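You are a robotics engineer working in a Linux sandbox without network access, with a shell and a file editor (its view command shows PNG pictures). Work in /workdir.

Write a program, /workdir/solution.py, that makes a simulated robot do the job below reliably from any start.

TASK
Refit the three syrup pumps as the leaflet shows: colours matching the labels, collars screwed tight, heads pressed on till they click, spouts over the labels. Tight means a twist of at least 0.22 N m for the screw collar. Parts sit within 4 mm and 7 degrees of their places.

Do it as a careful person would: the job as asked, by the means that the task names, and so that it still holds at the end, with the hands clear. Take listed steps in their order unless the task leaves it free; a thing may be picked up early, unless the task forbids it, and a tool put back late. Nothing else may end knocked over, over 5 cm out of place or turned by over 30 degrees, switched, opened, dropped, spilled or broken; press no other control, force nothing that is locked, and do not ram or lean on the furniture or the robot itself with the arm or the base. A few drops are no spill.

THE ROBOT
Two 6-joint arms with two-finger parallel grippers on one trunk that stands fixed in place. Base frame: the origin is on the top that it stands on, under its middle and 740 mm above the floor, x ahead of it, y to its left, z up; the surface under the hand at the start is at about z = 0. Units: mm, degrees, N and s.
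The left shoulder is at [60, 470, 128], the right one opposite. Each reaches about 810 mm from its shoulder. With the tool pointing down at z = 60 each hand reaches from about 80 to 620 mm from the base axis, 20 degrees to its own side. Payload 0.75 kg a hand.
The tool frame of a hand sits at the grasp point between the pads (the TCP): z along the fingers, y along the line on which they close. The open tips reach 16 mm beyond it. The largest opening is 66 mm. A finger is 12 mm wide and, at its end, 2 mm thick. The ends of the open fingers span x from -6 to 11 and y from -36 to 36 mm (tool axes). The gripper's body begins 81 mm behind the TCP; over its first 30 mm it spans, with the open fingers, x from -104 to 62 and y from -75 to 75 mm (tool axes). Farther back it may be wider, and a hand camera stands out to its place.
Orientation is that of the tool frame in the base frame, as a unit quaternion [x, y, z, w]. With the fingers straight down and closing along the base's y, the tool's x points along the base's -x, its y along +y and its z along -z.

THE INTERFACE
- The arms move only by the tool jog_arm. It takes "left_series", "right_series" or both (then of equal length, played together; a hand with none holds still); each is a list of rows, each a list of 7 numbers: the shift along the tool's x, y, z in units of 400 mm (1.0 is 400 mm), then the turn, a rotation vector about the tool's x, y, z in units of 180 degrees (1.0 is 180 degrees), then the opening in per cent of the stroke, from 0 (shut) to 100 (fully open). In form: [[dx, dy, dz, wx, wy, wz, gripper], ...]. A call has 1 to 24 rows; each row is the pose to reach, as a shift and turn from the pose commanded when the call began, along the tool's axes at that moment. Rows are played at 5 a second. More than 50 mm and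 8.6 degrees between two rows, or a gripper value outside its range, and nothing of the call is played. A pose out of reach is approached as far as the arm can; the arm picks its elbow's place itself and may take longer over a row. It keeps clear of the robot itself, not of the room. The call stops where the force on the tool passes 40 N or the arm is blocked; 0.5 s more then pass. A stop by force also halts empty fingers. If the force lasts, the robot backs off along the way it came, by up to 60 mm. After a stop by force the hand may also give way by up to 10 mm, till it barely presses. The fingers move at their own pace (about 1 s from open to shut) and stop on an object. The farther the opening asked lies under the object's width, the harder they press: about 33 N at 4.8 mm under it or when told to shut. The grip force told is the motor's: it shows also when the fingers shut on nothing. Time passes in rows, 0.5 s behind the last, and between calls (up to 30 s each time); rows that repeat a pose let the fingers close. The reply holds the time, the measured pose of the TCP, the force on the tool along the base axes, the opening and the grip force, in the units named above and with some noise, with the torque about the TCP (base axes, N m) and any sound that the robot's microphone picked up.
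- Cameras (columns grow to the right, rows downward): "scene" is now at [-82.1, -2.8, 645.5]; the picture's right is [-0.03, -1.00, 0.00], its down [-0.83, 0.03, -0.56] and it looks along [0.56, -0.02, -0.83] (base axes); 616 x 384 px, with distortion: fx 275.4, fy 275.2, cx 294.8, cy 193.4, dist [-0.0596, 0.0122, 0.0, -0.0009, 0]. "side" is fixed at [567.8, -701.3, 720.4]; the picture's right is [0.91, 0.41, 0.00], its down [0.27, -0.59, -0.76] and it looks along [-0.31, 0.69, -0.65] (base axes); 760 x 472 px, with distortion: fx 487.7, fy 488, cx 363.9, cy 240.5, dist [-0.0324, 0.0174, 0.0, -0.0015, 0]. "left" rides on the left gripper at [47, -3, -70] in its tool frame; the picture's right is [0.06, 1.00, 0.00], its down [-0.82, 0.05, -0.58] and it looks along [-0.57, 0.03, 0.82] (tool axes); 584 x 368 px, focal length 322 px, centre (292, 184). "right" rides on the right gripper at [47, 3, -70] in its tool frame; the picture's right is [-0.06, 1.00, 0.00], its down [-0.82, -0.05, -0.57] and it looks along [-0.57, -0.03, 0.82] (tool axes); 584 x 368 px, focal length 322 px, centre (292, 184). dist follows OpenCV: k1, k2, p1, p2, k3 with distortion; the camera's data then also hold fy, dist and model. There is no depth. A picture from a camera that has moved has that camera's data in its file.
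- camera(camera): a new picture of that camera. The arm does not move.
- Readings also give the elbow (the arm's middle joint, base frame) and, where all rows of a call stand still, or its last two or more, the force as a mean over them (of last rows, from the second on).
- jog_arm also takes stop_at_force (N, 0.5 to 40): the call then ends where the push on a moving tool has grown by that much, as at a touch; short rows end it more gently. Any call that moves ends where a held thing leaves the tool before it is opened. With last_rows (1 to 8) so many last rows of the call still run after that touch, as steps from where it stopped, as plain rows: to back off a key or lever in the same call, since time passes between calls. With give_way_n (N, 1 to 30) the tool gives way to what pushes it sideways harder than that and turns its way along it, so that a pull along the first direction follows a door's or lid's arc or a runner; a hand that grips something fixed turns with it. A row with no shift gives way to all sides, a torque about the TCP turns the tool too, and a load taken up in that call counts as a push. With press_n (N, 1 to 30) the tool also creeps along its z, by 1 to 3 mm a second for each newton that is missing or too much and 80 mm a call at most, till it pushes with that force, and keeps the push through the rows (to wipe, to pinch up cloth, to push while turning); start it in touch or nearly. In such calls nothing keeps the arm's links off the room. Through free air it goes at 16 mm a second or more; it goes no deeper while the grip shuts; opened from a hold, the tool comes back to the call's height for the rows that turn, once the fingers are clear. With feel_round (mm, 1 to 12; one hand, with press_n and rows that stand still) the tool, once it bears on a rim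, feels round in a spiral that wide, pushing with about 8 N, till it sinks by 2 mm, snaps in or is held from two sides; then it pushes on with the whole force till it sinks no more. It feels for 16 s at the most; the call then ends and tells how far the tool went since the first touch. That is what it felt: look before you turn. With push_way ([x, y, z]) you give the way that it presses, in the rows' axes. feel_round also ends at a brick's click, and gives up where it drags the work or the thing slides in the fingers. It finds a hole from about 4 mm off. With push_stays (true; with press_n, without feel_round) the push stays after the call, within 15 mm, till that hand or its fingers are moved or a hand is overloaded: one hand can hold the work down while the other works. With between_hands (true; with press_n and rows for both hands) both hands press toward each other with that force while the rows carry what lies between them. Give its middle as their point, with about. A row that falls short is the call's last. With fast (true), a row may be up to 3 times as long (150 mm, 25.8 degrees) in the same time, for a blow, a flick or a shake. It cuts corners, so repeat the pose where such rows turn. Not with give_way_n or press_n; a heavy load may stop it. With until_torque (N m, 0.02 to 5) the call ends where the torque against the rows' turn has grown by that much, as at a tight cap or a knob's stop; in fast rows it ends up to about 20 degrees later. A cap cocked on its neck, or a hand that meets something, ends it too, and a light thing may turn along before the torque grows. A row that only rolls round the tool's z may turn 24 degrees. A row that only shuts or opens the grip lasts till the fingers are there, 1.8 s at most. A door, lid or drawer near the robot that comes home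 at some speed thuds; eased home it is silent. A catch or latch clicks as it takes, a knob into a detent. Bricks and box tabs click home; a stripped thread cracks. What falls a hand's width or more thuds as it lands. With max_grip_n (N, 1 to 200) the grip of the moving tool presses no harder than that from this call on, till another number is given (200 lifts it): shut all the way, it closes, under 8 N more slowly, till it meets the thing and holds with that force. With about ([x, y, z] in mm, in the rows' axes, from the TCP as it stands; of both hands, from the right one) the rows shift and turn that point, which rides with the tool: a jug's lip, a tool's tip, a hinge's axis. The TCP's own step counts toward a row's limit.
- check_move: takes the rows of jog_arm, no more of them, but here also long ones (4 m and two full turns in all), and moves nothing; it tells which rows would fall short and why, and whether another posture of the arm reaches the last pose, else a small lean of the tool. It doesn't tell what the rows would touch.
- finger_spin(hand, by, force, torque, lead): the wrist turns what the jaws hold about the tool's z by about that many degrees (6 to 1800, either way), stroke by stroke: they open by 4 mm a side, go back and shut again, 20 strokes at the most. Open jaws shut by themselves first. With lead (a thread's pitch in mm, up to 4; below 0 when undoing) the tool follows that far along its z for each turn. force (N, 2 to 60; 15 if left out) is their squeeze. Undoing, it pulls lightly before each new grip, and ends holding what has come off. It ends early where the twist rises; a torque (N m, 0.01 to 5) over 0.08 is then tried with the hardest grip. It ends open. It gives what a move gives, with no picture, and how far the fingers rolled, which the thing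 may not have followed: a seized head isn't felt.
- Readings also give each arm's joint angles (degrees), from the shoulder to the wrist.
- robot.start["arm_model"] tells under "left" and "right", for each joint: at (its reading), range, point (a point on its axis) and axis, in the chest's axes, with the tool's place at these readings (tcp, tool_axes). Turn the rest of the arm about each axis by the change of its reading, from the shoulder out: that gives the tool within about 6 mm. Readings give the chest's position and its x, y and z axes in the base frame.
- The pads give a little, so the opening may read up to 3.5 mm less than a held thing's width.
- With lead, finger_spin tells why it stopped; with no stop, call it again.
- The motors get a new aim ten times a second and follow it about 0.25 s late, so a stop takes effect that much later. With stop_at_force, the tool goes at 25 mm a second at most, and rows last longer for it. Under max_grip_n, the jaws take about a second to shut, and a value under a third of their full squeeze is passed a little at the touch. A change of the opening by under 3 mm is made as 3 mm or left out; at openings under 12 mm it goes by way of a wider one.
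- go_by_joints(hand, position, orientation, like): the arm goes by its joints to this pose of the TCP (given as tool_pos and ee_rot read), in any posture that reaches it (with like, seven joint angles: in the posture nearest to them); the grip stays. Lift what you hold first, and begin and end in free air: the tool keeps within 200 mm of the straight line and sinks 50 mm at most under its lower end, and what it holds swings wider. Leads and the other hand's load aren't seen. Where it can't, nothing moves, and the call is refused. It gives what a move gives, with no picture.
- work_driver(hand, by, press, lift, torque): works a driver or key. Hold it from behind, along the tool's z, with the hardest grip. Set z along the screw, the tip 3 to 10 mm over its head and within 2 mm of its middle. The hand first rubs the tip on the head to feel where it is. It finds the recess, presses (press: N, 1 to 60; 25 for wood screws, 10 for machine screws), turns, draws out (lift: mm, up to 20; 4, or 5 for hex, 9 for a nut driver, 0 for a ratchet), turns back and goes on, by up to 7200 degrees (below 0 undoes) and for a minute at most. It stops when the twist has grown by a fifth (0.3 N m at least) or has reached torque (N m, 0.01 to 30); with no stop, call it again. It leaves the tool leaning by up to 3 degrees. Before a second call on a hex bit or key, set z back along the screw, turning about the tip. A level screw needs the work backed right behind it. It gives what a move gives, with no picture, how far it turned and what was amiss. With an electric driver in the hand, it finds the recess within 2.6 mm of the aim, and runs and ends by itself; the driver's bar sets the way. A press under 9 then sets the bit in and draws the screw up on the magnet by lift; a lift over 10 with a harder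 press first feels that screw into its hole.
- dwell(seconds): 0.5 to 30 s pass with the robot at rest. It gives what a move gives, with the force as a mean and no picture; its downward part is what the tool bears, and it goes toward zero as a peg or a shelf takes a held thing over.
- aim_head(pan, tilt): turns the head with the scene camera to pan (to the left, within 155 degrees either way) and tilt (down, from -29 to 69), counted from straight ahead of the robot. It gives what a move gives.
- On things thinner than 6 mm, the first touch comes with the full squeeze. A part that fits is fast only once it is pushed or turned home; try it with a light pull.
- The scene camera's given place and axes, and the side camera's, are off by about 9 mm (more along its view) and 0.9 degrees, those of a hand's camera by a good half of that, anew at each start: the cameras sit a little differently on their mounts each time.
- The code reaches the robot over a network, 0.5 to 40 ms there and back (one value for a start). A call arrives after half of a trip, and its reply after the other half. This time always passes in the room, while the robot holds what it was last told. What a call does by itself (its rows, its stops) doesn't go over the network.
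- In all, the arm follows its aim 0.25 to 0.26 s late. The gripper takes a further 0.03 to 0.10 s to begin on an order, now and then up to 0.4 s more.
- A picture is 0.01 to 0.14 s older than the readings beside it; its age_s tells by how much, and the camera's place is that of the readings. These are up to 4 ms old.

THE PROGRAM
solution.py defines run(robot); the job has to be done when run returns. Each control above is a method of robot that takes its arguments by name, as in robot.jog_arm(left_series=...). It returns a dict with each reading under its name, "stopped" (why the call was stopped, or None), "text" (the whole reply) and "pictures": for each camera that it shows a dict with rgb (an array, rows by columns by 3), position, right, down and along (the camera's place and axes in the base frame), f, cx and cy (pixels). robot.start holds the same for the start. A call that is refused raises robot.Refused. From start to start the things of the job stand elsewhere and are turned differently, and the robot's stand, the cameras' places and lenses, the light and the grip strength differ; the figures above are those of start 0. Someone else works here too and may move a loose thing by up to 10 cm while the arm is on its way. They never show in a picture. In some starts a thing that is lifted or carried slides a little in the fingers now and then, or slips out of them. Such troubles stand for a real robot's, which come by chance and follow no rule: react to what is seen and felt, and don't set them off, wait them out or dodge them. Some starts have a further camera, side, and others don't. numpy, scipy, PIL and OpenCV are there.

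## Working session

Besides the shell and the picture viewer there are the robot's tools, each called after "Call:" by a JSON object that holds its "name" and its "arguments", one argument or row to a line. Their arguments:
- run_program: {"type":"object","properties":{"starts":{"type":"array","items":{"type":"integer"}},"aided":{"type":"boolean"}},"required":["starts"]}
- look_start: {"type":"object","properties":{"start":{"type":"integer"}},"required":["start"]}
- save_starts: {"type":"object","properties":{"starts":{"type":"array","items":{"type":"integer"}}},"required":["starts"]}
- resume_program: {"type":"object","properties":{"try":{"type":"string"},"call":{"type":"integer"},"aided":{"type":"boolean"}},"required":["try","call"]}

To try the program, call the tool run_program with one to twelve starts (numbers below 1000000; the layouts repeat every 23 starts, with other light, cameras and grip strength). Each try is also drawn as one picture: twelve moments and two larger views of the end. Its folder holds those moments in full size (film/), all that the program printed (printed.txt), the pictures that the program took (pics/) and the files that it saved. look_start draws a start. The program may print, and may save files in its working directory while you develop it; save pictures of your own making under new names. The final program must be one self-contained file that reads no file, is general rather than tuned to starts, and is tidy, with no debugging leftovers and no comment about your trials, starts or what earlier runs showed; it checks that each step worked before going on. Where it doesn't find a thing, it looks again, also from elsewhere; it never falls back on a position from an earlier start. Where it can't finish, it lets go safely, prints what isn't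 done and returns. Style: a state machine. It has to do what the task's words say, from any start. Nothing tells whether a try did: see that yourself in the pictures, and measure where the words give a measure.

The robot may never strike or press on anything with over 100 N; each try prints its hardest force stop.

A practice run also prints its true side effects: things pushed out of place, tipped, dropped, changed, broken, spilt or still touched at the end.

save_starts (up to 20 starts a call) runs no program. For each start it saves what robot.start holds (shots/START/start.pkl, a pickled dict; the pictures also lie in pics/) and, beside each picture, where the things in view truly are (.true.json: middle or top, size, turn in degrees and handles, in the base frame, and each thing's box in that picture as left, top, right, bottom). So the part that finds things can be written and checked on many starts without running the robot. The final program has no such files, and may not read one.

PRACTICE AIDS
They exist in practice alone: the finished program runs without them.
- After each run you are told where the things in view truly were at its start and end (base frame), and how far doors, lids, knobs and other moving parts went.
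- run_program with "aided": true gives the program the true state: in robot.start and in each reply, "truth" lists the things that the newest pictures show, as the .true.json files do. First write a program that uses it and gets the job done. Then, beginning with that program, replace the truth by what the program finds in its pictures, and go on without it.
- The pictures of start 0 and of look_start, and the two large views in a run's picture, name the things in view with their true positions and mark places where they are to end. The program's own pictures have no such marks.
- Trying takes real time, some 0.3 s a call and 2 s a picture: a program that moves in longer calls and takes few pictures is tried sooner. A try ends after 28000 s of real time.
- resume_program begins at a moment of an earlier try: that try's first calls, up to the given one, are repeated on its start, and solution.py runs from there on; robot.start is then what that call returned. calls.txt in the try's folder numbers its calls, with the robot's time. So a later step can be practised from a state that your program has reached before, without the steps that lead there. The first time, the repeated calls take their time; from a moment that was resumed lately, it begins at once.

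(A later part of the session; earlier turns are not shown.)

```bash
cd /workdir; cat src/10_kin.py src/12_vision.py
```

```text
import copy
import itertools

import cv2
import numpy as np
from scipy.optimize import least_squares
from scipy.spatial.distance import cdist
from scipy.spatial.transform import Rotation

rad, deg, norm = np.radians, np.degrees, np.linalg.norm
UP = np.array([0.0, 0.0, 1.0])


# ---------------------------------------------------------------- geometry and kinematics

def rot_z(a):
    c, s = np.cos(a), np.sin(a)
    return np.array([[c, -s, 0], [s, c, 0], [0, 0, 1]])


def rot_y(a):
    c, s = np.cos(a), np.sin(a)
    return np.array([[c, 0, s], [0, 1, 0], [-s, 0, c]])


def rot_of(vector):
    return cv2.Rodrigues(np.array(vector, float))[0]


def vec_of(matrix):
    return Rotation.from_matrix(matrix).as_rotvec()


def unit(v):
    return v / np.maximum(norm(v, axis=-1, keepdims=True), 1e-9)


def wrap(angle):
    return (angle + np.pi) % (2 * np.pi) - np.pi


def bearing(way):
    return np.arctan2(way[1], way[0])


def first(pair):
    return pair[0]


def tool_down(yaw, tilt=0.0):
    """Tool axes with the camera facing along yaw and the fingers leaning that way by tilt."""
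    return rot_z(yaw) @ rot_y(np.pi - tilt)


class Pose:
    """A place and axes."""

    def __init__(self, at=(0, 0, 0), axes=np.eye(3)):
        self.at, self.axes = np.array(at, float), axes

    def __mul__(self, other):
        return Pose(self(other.at), self.axes @ other.axes)

    def __call__(self, points):
        return self.at + np.asarray(points) @ self.axes.T

    def inverse(self):
        return Pose(-self.axes.T @ self.at, self.axes.T)

    def moved(self, twist):
        """Shifted and turned about its own origin, along the outer axes."""
        return Pose(self.at + twist[:3], rot_of(twist[3:]) @ self.axes)

    def twist_to(self, other):
        return np.r_[other.at - self.at, vec_of(other.axes @ self.axes.T)]


def raised(pose, height):
    return Pose(pose.at + height * UP, pose.axes)


def backed(tool, length):
    return tool * Pose([0, 0, -length])


def spun(pose, angle):
    return pose * Pose(axes=rot_z(angle))


UPPER_ARM = np.array([59.55, 0.0, 300.0])
FOREARM = 300.0
HAND = 199.8
JOINTS = [0, 1, 3, 4, 5, 6]


class Kinematics:
    """Closed-form model of one arm, with the wrist bent the usual way."""

    def __init__(self, start, side):
        model = start["arm_model"][side]
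        self.shoulder = np.array(model["point"][1]) + np.round(start["chest position"])
        mirror = np.sign(model["axis"][0][2])
        self.signs = np.array([mirror, 1, 1, mirror, 1, mirror])
        self.limits = rad(np.array(model["range"])[JOINTS])
        self.limits[2, 0] = np.arctan2(UPPER_ARM[0], UPPER_ARM[2])
        self.limits[4, 0] = rad(12)
        self.limits[5] = rad([-172, 172])

    def frames(self, q):
        """TCP, tool axes, and a point on each joint's axis with that axis."""
        q = q * self.signs
        r1 = rot_z(q[0])
        r2 = r1 @ rot_y(q[1])
        r3 = r2 @ rot_y(q[2])
        r4 = r3 @ rot_z(q[3])
        tool = r4 @ rot_y(q[4]) @ rot_z(q[5])
        elbow = self.shoulder + r2 @ UPPER_ARM
        wrist = elbow + r3[:, 2] * FOREARM
        points = np.array([self.shoulder, self.shoulder, elbow, wrist, wrist, wrist])
        axes = np.array([UP, r1[:, 1], r1[:, 1], r3[:, 2], r4[:, 1], tool[:, 2]])
        return wrist + tool[:, 2] * HAND, tool, points, axes * self.signs[:, None]

    def forward(self, q):
        return Pose(*self.frames(q)[:2])

    def jacobian(self, q, point=np.zeros(3)):
        tcp, tool, points, axes = self.frames(q)
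        return np.vstack([np.cross(axes, tcp + tool @ point - points).T, axes.T])

    def inverse(self, tool):
        wrist = tool.at - tool.axes[:, 2] * HAND - self.shoulder
        upper, crook = norm(UPPER_ARM), np.arctan2(UPPER_ARM[0], UPPER_ARM[2])
        cosine = (wrist @ wrist - upper ** 2 - FOREARM ** 2) / (2 * upper * FOREARM)
        if abs(cosine) > 1:
            return None
        bend = np.arccos(cosine)
        swing = bearing(wrist)
        lift = (np.arctan2(norm(wrist[:2]), wrist[2]) - crook
                - np.arctan2(FOREARM * np.sin(bend), upper + FOREARM * cosine))
        m = (rot_z(swing) @ rot_y(lift + bend + crook)).T @ tool.axes
        return self.signs * [swing, lift, bend + crook, np.arctan2(m[1, 2], m[0, 2]),
                             np.arccos(np.clip(m[2, 2], -1, 1)), np.arctan2(m[2, 1], -m[2, 0])]

    def margin(self, q):
        return min((q - self.limits[:, 0]).min(), (self.limits[:, 1] - q).min())


# ---------------------------------------------------------------- pictures, and fitting shapes to them

def camera_pose(picture):
    axes = np.array([picture["right"], picture["down"], picture["along"]]).T
    return Pose(picture["position"], Rotation.from_matrix(axes).as_matrix())


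def ramp(value, low, high):
    return np.clip((value - low) / (high - low), 0, 1)


def blurred(image, width):
    return cv2.GaussianBlur(image, (0, 0), width)


# hue, its tolerance and the least saturation, once the table has been made grey
HUES = {"orange": (23, 15, 0.62), "pink": (-18, 19, 0.28), "green": (130, 28, 0.30), "blue": (215, 28, 0.24)}
DISC = cv2.getStructuringElement(cv2.MORPH_ELLIPSE, (5, 5))


class View:
    """A picture, balanced on the table's colour, with the pose of its camera."""

    def __init__(self, picture):
        self.pose, self.arm = camera_pose(picture), None
        self.focal = np.array([picture["f"], picture.get("fy", picture["f"])])
        self.centre = np.array([picture["cx"], picture["cy"]]) - 0.5
        rgb = np.ascontiguousarray(picture["rgb"])
        if picture.get("dist") is not None:
            lens = np.vstack([np.c_[np.diag(self.focal), self.centre], [0, 0, 1]])
            rgb = cv2.undistort(rgb, lens, np.array(picture["dist"], float))
        self.develop(rgb)

    def develop(self, rgb):
        self.rgb = rgb
        image = blurred(rgb.astype(np.float32), 0.7)
        some = image[::4, ::4].reshape(-1, 3) + 1
        level = some.mean(1)
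        pale = (np.ptp(some, axis=1) < 0.4 * level) & (level > np.median(level)) & (some.max(1) < 245)
        pale = some[pale] if pale.sum() > 50 else some
        image /= np.median(pale / pale.mean(1, keepdims=True), 0) * np.median(pale.mean(1))
        self.shade = np.sqrt(image + 0.03)
        self.light = image.mean(2)
        red, green, blue = np.moveaxis(image, 2, 0) / (self.light + 0.08)
        self.chroma = (2 * red - green - blue) / 6 ** 0.5 + 1j * (green - blue) / 2 ** 0.5
        self.clear = np.ones_like(self.light)
        self.tones = {}

    def tone(self, name):
        """How much each pixel looks like the named material, from 0 to 1."""
        if name not in self.tones:
            if name == "dark":
                self.tones[name] = ramp(np.log(self.light + 0.02), np.log(0.75), np.log(0.15))
            elif name == "wire":
                ridges = blurred(abs(cv2.Laplacian(blurred(self.shade.mean(2), 0.7), -1)), 1.2)
                self.tones[name] = cv2.dilate(cv2.erode(ramp(ridges / (self.noise(ridges) + 5e-4), 1.7, 3.2),
                                                        DISC, iterations=2), DISC)
            elif name == "dark lines":
                dips = blurred(self.shade.mean(2), 2.5) - self.shade.mean(2)
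                self.tones[name] = dips / np.sqrt(blurred(dips ** 2, 4) + 0.02 ** 2)
            elif name == "not blue":
                self.tones[name] = 1 - self.tone("blue")
            else:
                hue, tolerance, least = HUES[name]
                off = abs(np.angle(self.chroma * np.exp(-1j * rad(hue)), deg=True))
                self.tones[name] = (ramp(off, tolerance + 4, tolerance - 4)
                                    * ramp(abs(self.chroma), 0.6 * least, 1.15 * least))
            self.tones[name] = self.tones[name].astype(np.float32)
        return self.tones[name]

    def noise(self, values):
        """For each pixel, the median of these values over the pixels that are about as light."""
        bands = np.searchsorted(np.quantile(self.light, (0.1, 0.3, 0.5, 0.7)), self.light)
        medians = np.array([np.median(values[bands == k]) if (bands == k).any() else 0 for k in range(5)])
        return blurred(medians[bands], 3)

    def grain(self, blur):
        """Each pixel's gradient with its angle doubled, of a length near 1 where it stands out of the noise."""
        if blur not in self.tones:
            right, down = (cv2.Sobel(self.shade, -1, *way) for way in ((1, 0), (0, 1)))
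            squares = np.dstack([np.sum(square, 2) for square in (right ** 2 - down ** 2, 2 * right * down, right ** 2 + down ** 2)])
            floor = (5 * self.noise(squares[..., 2]) + 1e-3) / (1 + blur) ** 2
            squares = blurred(squares, blur) if blur else squares
            self.tones[blur] = (squares[..., :2] / (squares[..., 2] + floor)[..., None]).astype(np.float32)
        return self.tones[blur]

    def project(self, points):
        local = (points - self.pose.at) @ self.pose.axes
        return local[..., :2] / np.maximum(local[..., 2:], 1) * self.focal + self.centre

    def hide(self, points):
        """Leave out of account what lies behind the convex body with these corners."""
        points = points[(points - self.pose.at) @ self.pose.axes[:, 2] > 5]
        if len(points) > 2:
            cv2.fillConvexPoly(self.clear, cv2.convexHull(np.round(self.project(points)).astype(np.int32)), 0)

    def hide_balls(self, balls):
        depths = (balls[:, :3] - self.pose.at) @ self.pose.axes[:, 2]
        for ball, depth in zip(balls, depths):
            if depth > 2 * ball[3]:
                centre = np.round(self.project(ball[:3])).astype(int).tolist()
                cv2.circle(self.clear, centre, int(ball[3] * self.focal[0] / depth), 0, -1)

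    def showing(self, points):
        """Which of these points are in the picture and not hidden."""
        return sample(self.clear, self.project(points)[:, None])[:, 0] > 0.5

    def fork(self):
        """A copy in which more can be hidden."""
        view = copy.copy(self)
        view.clear = self.clear.copy()
        return view


def sample(image, pixels):
    """The image's values at a table of pixels; zero outside."""
    pixels = np.clip(pixels, -5, 5000).astype(np.float32)
    return np.concatenate([cv2.remap(image, pixels[k:k + 30000], None, cv2.INTER_LINEAR)
                           for k in range(0, len(pixels), 30000)])


def circle_edge(centre, radius, count):
    """Edges are arrays of (point, tangent, outward direction)."""
    angles = np.arange(count) * 2 * np.pi / count
    out = np.c_[np.cos(angles), np.sin(angles), 0 * angles]
    return np.stack([centre + radius * out, np.cross(UP, out), out], 1)


def line_edge(a, b, outward, count):
    a, b = np.array(a, float), np.array(b, float)
    points = a + (b - a) * (np.arange(count)[:, None] + 1) / (count + 1)
    return np.stack(np.broadcast_arrays(points, unit(b - a), outward), 1)


def match_edges(view, pose, edges, tone, reach):
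    """For each edge point in view: the point, its pixel as found, the normal there, and whether it was found."""
    points = pose(edges[:, 0])
    at = view.project(points)
    seen = sample(view.clear, at[:, None])[:, 0] > 0.99 if len(at) else np.zeros(0, bool)
    edges, points, at = edges[seen], points[seen], at[seen]
    if not len(at):
        return edges[:, 0], at, at, np.zeros(0, bool)
    along, out = (view.project(points + 0.1 * edges[:, k] @ pose.axes.T) - at for k in (1, 2))
    across = unit(along)[:, ::-1] * [1, -1]
    across *= np.where(np.sum(across * out, 1) < 0, -1, 1)[:, None]
    steps = np.arange(-reach - 2, reach + 2.1, 0.5)
    strip = at[:, None] + across[:, None] * steps[:, None]
    shade = sample(view.shade, strip)
    slope = norm(shade[:, 4:-2] - shade[:, 2:-4], axis=2)
    before, middle, after = slope[:, :-2], slope[:, 1:-1], slope[:, 2:]
    clear = sample(view.clear, strip)
    worth = middle * (middle >= after) * (middle > before) * (np.minimum(clear[:, :-8], clear[:, 8:]) > 0.99)
    worth *= middle > 0.025
    if tone:
        values = sample(view.tone(tone), strip)
        contrast = values[:, :-8] - values[:, 8:]
        worth = np.sqrt(worth) * contrast * (contrast > 0.15)
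    offsets = steps[4:-4]
    rows, best = np.arange(len(at)), np.argmax(worth * np.exp(-(offsets / reach) ** 2), 1)
    a, b, c = before[rows, best], middle[rows, best], after[rows, best]
    shift = offsets[best] + 0.5 * np.clip(0.5 * (a - c) / np.minimum(a - 2 * b + c, -1e-9), -1, 1)
    return edges[:, 0], at + across * shift[:, None], across, worth[rows, best] > 0


def freedom(shift, turn, axes=np.eye(3), pivot=np.zeros(3)):
    """How far a pose may be off, as a matrix of twists: spreads along and about the given axes (mm, degrees).
    It turns about the pivot, which is given from its origin."""
    spread = np.kron(np.eye(2), axes) * np.r_[np.ones(3) * shift, rad(np.ones(3) * turn)]
    spread[:3, 3:] = np.cross(pivot, spread[3:, 3:].T).T
    return spread


class Fit:
    """The pose at which a shape's edges lie on those of the views; quality is the share that do."""

    def __init__(self, views, shape, guess, spread, reaches=(8, 5, 3, 2, 2)):
        x = np.zeros(6)
        for reach in reaches:
            pose = guess.moved(spread @ x)
            matches = [(view, *match_edges(view, pose, edges, tone, reach))
                       for view in views for edges, tone in shape(pose.inverse()(view.pose.at))
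                       if tone or reach < 6]
            for _ in range(4):
                miss, jac = self.misses(matches, guess.moved(spread @ x))
                jac = jac @ spread
                weighted = jac.T / (1 + (miss / max(reach / 4, 0.6)) ** 2)
                firmness = weighted @ jac + np.eye(6)
                x -= np.linalg.solve(firmness, weighted @ miss + x)
        self.pose = guess.moved(spread @ x)
        self.covariance = spread @ np.linalg.inv(firmness) @ spread.T
        self.count = int(np.sum(abs(self.misses(matches, self.pose)[0]) < 1))
        self.quality = self.count / max(sum(len(match[1]) for match in matches), 1)

    @staticmethod
    def misses(matches, pose):
        misses, jacs = [np.zeros(0)], [np.zeros((0, 6))]
        for view, points, pixels, across, found in matches:
            points, across = pose(points[found]), across[found]
            local = (points - view.pose.at) @ view.pose.axes
            pull = across * view.focal / local[:, 2:]
            pull = np.c_[pull, -np.sum(pull * local[:, :2], 1) / local[:, 2]] @ view.pose.axes.T
            misses.append(np.sum((view.project(points) - pixels[found]) * across, 1))
            jacs.append(np.c_[pull, np.cross(points - pose.at, pull)])
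        return np.concatenate(misses), np.vstack(jacs)


NO_SHIFT = np.zeros((1, 3))


def grid(span, step, axes=np.eye(3)[:2]):
    """Shifts along these axes, as far as span either way."""
    return np.array(list(itertools.product(np.arange(-span, span + 0.1, step), repeat=len(axes)))) @ axes


def turned(pose, span, step):
    return [spun(pose, angle) for angle in rad(np.arange(-span, span + 0.1, step))]


def by_tone(view, shape, pose, shifts, margin=None):
    """For each shift: how much more of its tone the shape has a margin inside its outline than outside."""
    margin = max(margin or 0.8 * norm(shifts[1] - shifts[0]), 1.5 * norm(pose.at - view.pose.at) / view.focal[0])
    score, seen, count = np.zeros(len(shifts)), np.zeros(len(shifts)), 0
    for edges, tone in shape(pose.inverse()(view.pose.at)):
        if tone and len(edges):
            edges = edges[::1 + len(edges) // 60]
            inner, outer = (view.project(pose(edges[:, 0] + way * edges[:, 2]) + shifts[:, None])
                            for way in (-margin, margin))
            clear = sample(view.clear, inner) * sample(view.clear, outer)
            score += np.sum((sample(view.tone(tone), inner) - sample(view.tone(tone), outer)) * clear, 1)
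            seen += clear.sum(1)
            count += len(edges)
    return score / np.maximum(seen, 0.7 * count + 1e-6)


def by_grain(view, shape, pose, shifts, slack=0.0):
    """For each shift: how well the picture's edges run along those of the shape, give or take a slack in mm."""
    edges = np.vstack([edges for edges, _ in shape(pose.inverse()(view.pose.at))])
    edges = edges[::1 + len(edges) // 80] if slack else edges
    points = pose(edges[:, 0])
    right, down = unit(view.project(points + 0.1 * edges[:, 1] @ pose.axes.T) - view.project(points)).T
    pixels = view.project(points + shifts[:, None])
    clear = sample(view.clear, pixels)
    grain = view.grain(round(2 * slack * view.focal[0] / norm(pose.at - view.pose.at)) / 2)
    along = np.sum(sample(grain, pixels) * np.c_[down ** 2 - right ** 2, -2 * right * down], 2)
    return np.sum(along * clear, 1) / np.maximum(clear.sum(1), (0.7 if slack else 0.5) * len(edges))


def by_coils(view, shape, pose, shifts):
    """For each shift: how well the wire of a spring lies on thin dark lines, at the best of its spins."""
    turns = np.arange(0, 10, 1 / 15)
    wire = np.c_[6.7 * np.cos(2 * np.pi * turns), 6.7 * np.sin(2 * np.pi * turns),
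                 np.interp(turns, (0, 1, 9, 10), (0.65, 1.95, 38.05, 39.35))]
    return 1.3 * np.max([sample(view.tone("dark lines"), view.project(guess(wire) + shifts[:, None])).mean(1)
                         for guess in turned(pose, 157.5, 45)], 0)


def scan(view, shape, guesses, shifts, cue=by_tone, tolls=0.0):
    """The best score and pose of a shape among the guesses, shifted; 1 is perfect. Tolls tip the choice."""
    scores = np.array([cue(view, shape, pose, shifts) for pose in guesses])
    guess, shift = np.unravel_index(np.argmax(scores - tolls), scores.shape)
    return scores[guess, shift], Pose(guesses[guess].at + shifts[shift], guesses[guess].axes)


WORK_AREA = np.stack(np.meshgrid(np.arange(-90.0, 600, 3), np.arange(-570.0, 571, 3), 0.0), -1)[:, :, 0]


def peaks(view, tone, height, radius, count):
    """The likeliest places on the table of patches with this tone and radius, at this height."""
    image = sample(view.tone(tone) * view.clear, view.project(WORK_AREA + height * UP))
    response = blurred(image, radius / 6) - blurred(image, radius / 2)
    tops = (response > 0.12) & (response == cv2.dilate(response, np.ones((int(radius / 3) * 2 + 1,) * 2)))
    return WORK_AREA[tops][np.argsort(-response[tops])[:count]]
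```

```bash
cd /workdir; cat src/14_shapes.py src/16_calib.py src/18_room.py
```

```text
# ---------------------------------------------------------------- the shapes of things

COLOURS = ("orange", "green", "pink")
NECKS = {"orange": np.array([0, 90.0, 0]), "green": np.zeros(3), "pink": np.array([0, -90.0, 0])}
STATION_HALF = np.array([50.5, 140.5])      # the labels are on its -x side
STATION_TOP = 101.0
DISC_RADIUS = 30.6
NECK_TOP = 118.0


def box_edges(half, height, count):
    corners = [np.r_[half * sign, height] for sign in ([1, 1], [-1, 1], [-1, -1], [1, -1])]
    return np.vstack([line_edge(a, b, unit(a + b) * [1, 1, 0], count)
                      for a, b in zip(corners, corners[1:] + corners[:1])])


def station_shape(eye):
    discs = [(circle_edge(NECKS[c] + STATION_TOP * UP, DISC_RADIUS, 70), c) for c in COLOURS]
    return discs + [(box_edges(STATION_HALF, STATION_TOP, 25), None)]


def bare_station_shape(eye):
    rims = [circle_edge(NECKS[c] + NECK_TOP * UP, radius, 30) for c in COLOURS for radius in (11.0, 16.1)]
    return station_shape(eye) + [(np.vstack(rims), None)]


def finger_shape(gap):
    """The outline of both fingers as the hand's camera sees it, in the tool frame."""
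    lines = [((8.2, 1.06, 16), (13.25, 12.79, -10), (1, 0, 0.2), 25),
             ((6.5, -0.07, 15.25), (-2, -0.11, 15.22), (0, -1, 0), 10),
             ((-1.31, -0.17, 16), (-18.3, 4.53, -30), (0, -1, 0), 30)]
    one = np.vstack([line_edge(*line) for line in lines])
    one[:, 0, 1] += gap / 2
    return lambda eye: [(np.vstack([one, one * [1, -1, 1]]), "dark")]


FINGER_HULL = np.array([[8.4, 0.6, 16.3], [-1.6, -0.4, 16.3], [22, 33, -55], [-28, 7, -55], [-28, 45, -55]])


def hide_fingers(view, tool, gap):
    for sign in (1, -1):
        view.hide(tool((FINGER_HULL + [0, gap / 2, 0]) * [1, sign, 1]))


class Solid:
    """A turned part: its profile runs from the foot to the top as (radius, height), about its own z."""

    def __init__(self, profile, tone, bores=(), spout=(), ribbed=False):
        self.radii, self.heights = np.array(profile, float).T
        self.tone, self.bores, self.spout = tone, bores, spout
        self.height, self.middle, self.lowest = self.heights[-1], self.heights[-1] / 2 * UP, 0.0
        slopes = np.arctan2(np.diff(self.radii), np.diff(self.heights))
        self.sharp = np.r_[True, (abs(np.diff(slopes)) > rad(40)) | ribbed, True]
        levels = np.union1d(self.heights, np.arange(self.heights[0], self.height, 10))
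        self.skin = np.vstack([circle_edge(z * UP, self.radii[abs(self.heights - z) < 0.1].max(
            initial=np.interp(z, self.heights, self.radii)), 8)[:, 0] for z in levels]
            + [np.linspace(a, b, 5) for a, b, _ in spout])

    def above(self, lowest, tone):
        """The same part where it shows only above some height."""
        shown = copy.copy(self)
        shown.lowest, shown.tone = lowest, tone
        return shown

    def spoutless(self):
        body = copy.copy(self)
        body.spout = ()
        return body

    def __call__(self, eye):
        corners = list(zip(self.radii, self.heights))
        edges = [circle_edge(z * UP, r, int(12 + 2.5 * r)) for r, z in itertools.compress(corners, self.sharp)]
        edges += [circle_edge(z * UP, r, int(12 + 2.5 * r)) for r, z in self.bores]
        for (r0, z0), (r1, z1) in zip(corners, corners[1:]):
            if z1 - z0 > 3:
                edges += flanks(eye, Pose(z0 * UP), r0, r1, z1 - z0)
        for a, b, radius in self.spout:
            edges += flanks(eye, pointing(a, b), radius, radius, norm(np.subtract(b, a)))
        edges = np.vstack(edges)
        edges = edges[edges[:, 0, 2] >= self.lowest]
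        near = edges[:, 0] + 0.5 * edges[:, 2]
        steps = np.arange(-70, 70, 0.7)
        ray = near[:, None] + unit(near - eye)[:, None] * steps[:, None]
        within = norm(ray[..., :2], axis=2) < np.interp(ray[..., 2], self.heights, self.radii, 0, 0)
        shown, backed = ~within[:, steps < -0.5].any(1), within[:, steps >= -0.5].any(1)
        return [(edges[shown & ~backed], self.tone), (edges[shown & backed], None)]


def pointing(a, b):
    """A frame at a with its z toward b, for points in the x-z plane."""
    return Pose(a, rot_y(np.arctan2(b[0] - a[0], b[2] - a[2])))


def flanks(eye, foot, r0, r1, length):
    """The two outline edges of a cone that rises along the z of foot."""
    eye = foot.inverse()(eye)
    cosine = (r0 + (r1 - r0) * eye[2] / length) / max(norm(eye[:2]), 1e-6)
    if abs(cosine) > 0.9:
        return []
    edges = []
    for sign in (1, -1):
        out = rot_z(np.arctan2(eye[1], eye[0]) + sign * np.arccos(cosine))[:, 0]
        edges.append(line_edge(foot(r0 * out), foot(r1 * out + length * UP), foot.axes @ out, int(length / 1.5) + 1))
    return edges


class Boxes:
    """The outline of a blue holder made of boxes, each given by two opposite corners."""

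    def __init__(self, *boxes):
        self.low, self.high = np.sort(np.array(boxes, float), 1).transpose(1, 0, 2)
        edges = []
        for low, high in zip(self.low, self.high):
            for axis, signs in itertools.product(range(3), itertools.product((-1, 1), repeat=2)):
                outward, along = np.insert(signs, axis, 0), np.eye(3)[axis] * (high - low) / 2
                middle = (low + high + outward * (high - low)) / 2
                edges.append(line_edge(middle - along, middle + along, unit(outward), int(norm(along) / 3)))
        self.edges = np.vstack(edges)

    def __call__(self, eye):
        edges = self.edges.copy()
        across = unit(np.cross(edges[:, 1], edges[:, 0] - eye))
        edges[:, 2] = across * np.sign(np.sum(across * edges[:, 2], 1, keepdims=True))
        rays = (edges[:, 0] + 0.5 * edges[:, 2] - eye)[:, None] + 1e-9
        crossings = np.sort([(self.low - eye) / rays, (self.high - eye) / rays], 0)
        return [(edges[(crossings[0].max(2) > crossings[1].min(2)).all(1)], "blue")]


PAD = np.array([3.2, 0.0, 11.0])        # the middle between the pads, in the tool frame


class Grip:
    """A round stretch of a part for the pads to close on: a frame with z along it, and the gap that it leaves."""

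    def __init__(self, height, width, aside=0.0):
        self.frame, self.width = Pose([aside, 0, height], rot_y(np.pi / 2 * bool(aside))), width


class Kind:
    """A sort of part.
    grips: the first is for fitting it, and the others are for picking it up after a fall.
    lift: how far it has to rise to be clear of its holder.
    heights: where over the table its foot meets the pump, where it is let go, and where it ends.
    rests: the tilts and spins at which it may come to rest on a level surface, or against something.
    sunk: up to what height it is hidden in a holder and on the pump.
    least: the likeness that it shows at the least."""

    def __init__(self, name, shape, grips=(None,), lift=35.0, heights=(0, 0, 0), rests=(), sunk=0.0, least=0.43):
        self.name, self.shape, self.lift, self.least = name, shape, lift, least
        self.grip, *self.other_grips = grips
        self.entry, self.release, self.seat = heights
        self.rests = [self.resting(rot_y(rad(tilt)) @ rot_z(rad(spin))) for tilt, spin in rests]
        self.stored, self.seated = shape.above(sunk, shape.tone or "not blue"), shape.above(sunk, shape.tone)

    def resting(self, axes):
        """Poses all round in which the part rests over the origin, as it does with these axes."""
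        shape = self.shape
        at = -axes @ shape.middle * [1, 1, 0] - (shape.skin @ axes[2]).min() * UP
        count = int(norm(shape.skin - shape.middle, axis=1).max()) if shape.spout or abs(axes[2, 2]) < 0.9 else 1
        return [Pose(axes=rot_z(2 * np.pi * k / count)) * Pose(at, axes) for k in range(count)]


SPOUT = [((12, 0, 16.5), (41.7, 0, 15.5), 3.4), ((41.7, 0, 15.5), (48.5, 0, 9), 3.4)]
COILS = Solid([(7.0, z) for z in np.linspace(0.5, 39.5, 14)], None, ribbed=True)
NECK = Kind("neck", Solid([(16.1, STATION_TOP), (16.1, NECK_TOP)], None, [(11, NECK_TOP)]))
BARREL = Kind("barrel", Solid([(3.8, 0), (3.8, 38), (10.5, 48), (10.5, 88), (15.1, 88), (15.1, 90.4), (11, 90.4),
                               (11, 108)], None, [(9.5, 108)]),
              [Grip(100.5, 21), Grip(72, 21), Grip(56, 21), Grip(27, 7)],
              lift=106, heights=(118, 30, 30), rests=[(55, 0), (83, 0), (115, 0)], sunk=87.9, least=0.48)
SPRING = Kind("spring", Solid([(7.5, 0.5), (7.5, 39.5)], "wire"), [Grip(32, 13.7), Grip(10, 13.7)],
              lift=45, heights=(138, 118, 88), rests=[(0, 0), (90, 0)], least=0.35)
PLUNGERS = {c: Kind(c + " plunger", Solid([(7.7, 0.6), (7.7, 9), (5.05, 9), (5.05, 49.4), (3.95, 52)], c, [(2.3, 52)]),
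                    [Grip(43, 8.8), Grip(21, 8.8), Grip(5, 14.5)],
                    heights=(138, 128, 128), rests=[(0, 0), (60, 0), (94, 0), (125, 0)], sunk=9.5) for c in COLOURS}
COLLAR = Kind("collar", Solid([(20.6, 0), (20.6, 19.5), (15, 20.5), (13.6, 36)], "dark", [(6, 36), (17.5, 0)]),
              [Grip(30.5, 28.6), Grip(8, 40.3)],
              heights=(180, 115, 106), rests=[(0, 0), (90, 0), (112, 0), (180, 0)])
HEADS = {c: Kind(c + " head", Solid([(12.5, 0), (12.5, 18.4), (14.45, 22.4), (13, 24)], c, [(5.3, 0)], SPOUT),
                 [Grip(20, 27.3), Grip(5, 24), Grip(16, 6, aside=32)],
                 heights=(181, 177, 170), rests=[(0, 0), (84, 78), (84, -78), (180, 0)]) for c in COLOURS}

BARREL_TOP = BARREL.shape.above(93, None)


def spout_seen(view, kind, pose, least=0.3):
    """A standing head's pose, spun to where the view shows its spout; None if that doesn't show."""
    def score(pose):
        toned = sample(view.tone(kind.shape.tone) * view.clear, view.project(pose(core))[None]).mean()
        return toned * by_grain(view, lambda eye: [(np.vstack(flanks(eye, root, 3.4, 3.4, 26)), None)], pose, NO_SHIFT, 0.5)[0]

    root = pointing((16, 0, 16.4), SPOUT[0][1])
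    core = root(np.arange(26)[:, None] * UP)
    best = max(turned(pose, 180, 2), key=score)
    note("spout", score(best))
    return best if score(best) > least else None


def coil_in_barrel(view, barrel):
    """How much of a seated spring's top coil shows as a light line through the barrel's mouth, from 0 to 1."""
    eye, shares = barrel.inverse()(view.pose.at), [0.0]
    for height, shift in itertools.product(range(95, 99), grid(2, 0.5)):
        coil = circle_edge(height * UP + shift, 6.8, 60)
        rays = eye - coil[:, 0]
        at_mouth = coil[:, 0] + rays * (BARREL.shape.height - height) / rays[:, 2:]
        coil = coil[norm(at_mouth[:, :2], axis=1) < 7.5]
        if len(coil) >= 20:
            points = barrel(coil[:, 0] + np.multiply.outer((-0.8, 0, 0.8), coil[:, 2]))
            inner, on, outer = sample(view.light, view.project(points))
            shares.append(np.mean(on > np.maximum(inner, outer)))
    return max(shares)


class Holder:
    """The stand or the board: its outline, its size, and its slots with the kinds that each may hold."""

    def __init__(self, name, shape, slots):
        self.name, self.shape, self.slots = name, shape, slots
        self.top = shape.high[:, 2].max()
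        self.kinds = {kind for _, kind in slots}


STAND = Holder("stand", Boxes([(-95, -42, 0), (95, 42, 6)], [(-94.5, -21.5, 88.5), (94.5, 21.5, 100)],
                              [(87, -20, 0), (93, 20, 90)], [(-87, -20, 0), (-93, 20, 90)]),
               [((x, 0, 12), BARREL) for x in (-60, 0, 60)])
BOARD = Holder("board", Boxes([(-95, -55, 0), (95, 55, 13)]),
               [((x, y, 13 if kind is SPRING else 5), kind)
                for x in (-60, 0, 60) for y in (-30, 30) for kind in (SPRING, *PLUNGERS.values())])


# ---------------------------------------------------------------- calibration of an arm on the station

# spreads of: joint offsets, the base's shift and tilt, the camera's shift and turn on its mount
CALIBRATION_SPREAD = np.r_[rad([3, 1, 1, 3, 2, 3]), 20, 20, 4, rad([0.4, 0.4, 0.01]), 7, 7, 7, rad([0.5, 0.5, 0.5])]
POSE_NOISE = np.diag(np.r_[[0.2] * 3, rad([0.1] * 3)] ** 2)


class Calibration:
    """What lies between an arm's readings and the truth, learned from its camera's views of known shapes."""

    def __init__(self, kin):
        self.kin = kin
        self.nominal_mounts = []
        self.sightings = []
        self.fingers = None
        self.x = np.zeros(len(CALIBRATION_SPREAD))

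    def note_mount(self, joints, reported):
        mount = self.kin.forward(joints).inverse() * reported
        self.nominal_mounts.append(np.r_[mount.at, vec_of(mount.axes)])
        middle = np.median(self.nominal_mounts, 0)
        self.nominal = Pose(middle[:3], rot_of(middle[3:]))
        self.apply(self.x)

    def apply(self, x):
        values = x * CALIBRATION_SPREAD
        self.x, self.offsets = x, values[:6]
        self.base = Pose(self.kin.shoulder).moved(values[6:12]) * Pose(-self.kin.shoulder)
        self.mount = self.nominal.moved(values[12:])

    def joints_of(self, reported, joints):
        """The joint readings, refined by the camera pose that came with a picture."""
        weights = np.repeat([1.0, 200.0], 3)
        jac = weights[:, None] * self.kin.jacobian(joints)
        miss = weights * self.kin.forward(joints).twist_to(reported * self.nominal.inverse())
        return joints + np.linalg.solve(jac.T @ jac + 100 * np.eye(6), jac.T @ miss)

    def tool(self, joints):
        return self.base * self.kin.forward(joints + self.offsets)

    @staticmethod
    def sighting(view, fit):
        """A fitted pose in the camera's frame, with the matrix that turns a miss into standard deviations."""
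        turn = np.kron(np.eye(2), view.pose.axes.T)
        seen = view.pose.inverse() * fit.pose
        lever = np.eye(6)
        lever[:3, 3:] = np.cross(seen.at, np.eye(3))
        covariance = turn @ fit.covariance @ turn.T + lever @ POSE_NOISE @ lever.T
        return seen, np.linalg.inv(np.linalg.cholesky(covariance))

    def solve(self, station):
        joints = [self.joints_of(reported, joints) for reported, joints, _, _ in self.sightings]

        def misses(x):
            self.apply(x)
            pairs = [((self.tool(q) * self.mount).inverse() * station, *rest)
                     for q, (_, _, *rest) in zip(joints, self.sightings)]
            if self.fingers:
                pairs.append((self.mount.inverse(), *self.fingers))
            each = [whiten @ expected.twist_to(seen) for expected, seen, whiten in pairs]
            return np.concatenate([x] + [miss / (1 + miss @ miss / 50) ** 0.25 for miss in each])

        result = least_squares(misses, self.x, method="lm", xtol=1e-4, ftol=1e-5)
        self.apply(result.x)
        return np.sqrt(np.mean(result.fun ** 2))


def coarse_station(view, station, reach):
    """The station's pose, swung about the camera so that its three discs cover their colours."""
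    shifts = np.array(list(itertools.product(range(-reach, reach + 1, 1 + reach // 40), repeat=2)))
    score = np.zeros(len(shifts))
    for colour in COLOURS:
        for radius, sign in ((DISC_RADIUS - 5, 1), (DISC_RADIUS + 6, -1)):
            ring = station(circle_edge(NECKS[colour] + STATION_TOP * UP, radius, 20)[:, 0])
            score += sign * sample(view.tone(colour), view.project(ring) + shifts[:, None]).mean(1)
    right, down = shifts[np.argmax(score)] / view.focal
    return view.pose * Pose(axes=rot_of([-down, right, 0])) * view.pose.inverse() * station


# ---------------------------------------------------------------- what stands in the way

def block(pose, half, bottom, top, radius=0.0):
    """A rectangle, widened by a radius and raised from bottom to top in its own frame."""
    return np.r_[pose.at, pose.axes.ravel(), np.ones(2) * half, bottom, top, radius]


def post(place, radius, top):
    return block(Pose([place[0], place[1], 0]), 0, -100, top, radius)


class Obstacles:
    """Named groups of blocks."""

    def __init__(self):
        self.groups = {}

    def put(self, name, *blocks):
        self.groups[name] = blocks
        self.blocks = np.array([one for group in self.groups.values() for one in group])
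        self.names = [name for name, group in self.groups.items() for _ in group]

    def distances(self, points, spared=()):
        """For each block that isn't spared, a row with its distances from these points."""
        blocks = self.blocks[[name not in spared for name in self.names]]
        local = (points - blocks[:, None, :3]) @ blocks[:, 3:12].reshape(-1, 3, 3)
        half_x, half_y, bottom, top, radius = blocks[:, 12:].T[:, :, None]
        x, y, z = abs(local[..., 0]) - half_x, abs(local[..., 1]) - half_y, local[..., 2]
        return beyond(beyond(x, y) - radius, np.maximum(z - top, bottom - z))

    def gaps(self, balls, spared=()):
        """For each block that isn't spared, its distance from the nearest of these balls."""
        return (self.distances(balls[:, :3], spared) - balls[:, 3]).min(1)

    def in_sight(self, eye, points, beginning):
        """Which of the points no block hides from the eye, leaving out the beginning of the way from each."""
        rays = points + unit(eye - points) * np.arange(beginning, beginning + 130, 10)[:, None, None]
        return (self.distances(rays.reshape(-1, 3)).min(0) > 0).reshape(-1, len(points)).all(0)


def beyond(a, b):
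    """The distance from a corner, given those from its two sides; negative inside."""
    return np.hypot(np.maximum(a, 0), np.maximum(b, 0)) + np.minimum(np.maximum(a, b), 0)


def balls(a, b, radius, count):
    """A row of balls as (x, y, z, radius); the arms' bodies are made of these."""
    return np.c_[np.linspace(a, b, count), np.linspace(*np.ones(2) * radius, count)]


def ball_gap(a, b):
    return (cdist(a[:, :3], b[:, :3]) - a[:, 3:] - b[:, 3]).min()


FINGER_BALLS = np.vstack([balls((6, 1.5, 13), (15, 17, -45), (3, 10), 7),
                          balls((0.5, 1.5, 13), (-17, 17, -45), (3, 10), 7), balls((-10, 20, -65), (8, 20, -65), 16, 2)])
HAND_BALLS = np.vstack([balls((-16, -60, -95), (-16, 60, -95), 17, 7), balls((12, -60, -95), (12, 60, -95), 17, 7),
                        balls((-82, 0, -114), (-45, 0, -112), (28, 20), 3), balls((50, 0, -76), (40, 0, -95), 20, 2),
                        balls((0, 0, -135), (0, 0, -200), 38, 3)])
MAST_BALLS = balls((0, 0, 70), (-82, 0, 640), 24, 24)
SIDE_WALLS = 593.0


def hand_balls(tool, gap):
    finger = FINGER_BALLS + [0, gap / 2, 0, 0]
    hand = np.vstack([finger, finger * [1, -1, 1, 1], HAND_BALLS])
    return np.c_[tool(hand[:, :3]), hand[:, 3]]


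def blocks_of(kind, pose):
    shape = kind.shape
    stretches = zip(shape.radii, shape.radii[1:], shape.heights, shape.heights[1:])
    return ([block(pose, 0, z0, z1, max(r0, r1)) for r0, r1, z0, z1 in stretches if z1 - z0 > 2]
            + [block(pose * pointing(a, b), 0, 0, norm(np.subtract(b, a)), radius) for a, b, radius in shape.spout])
```

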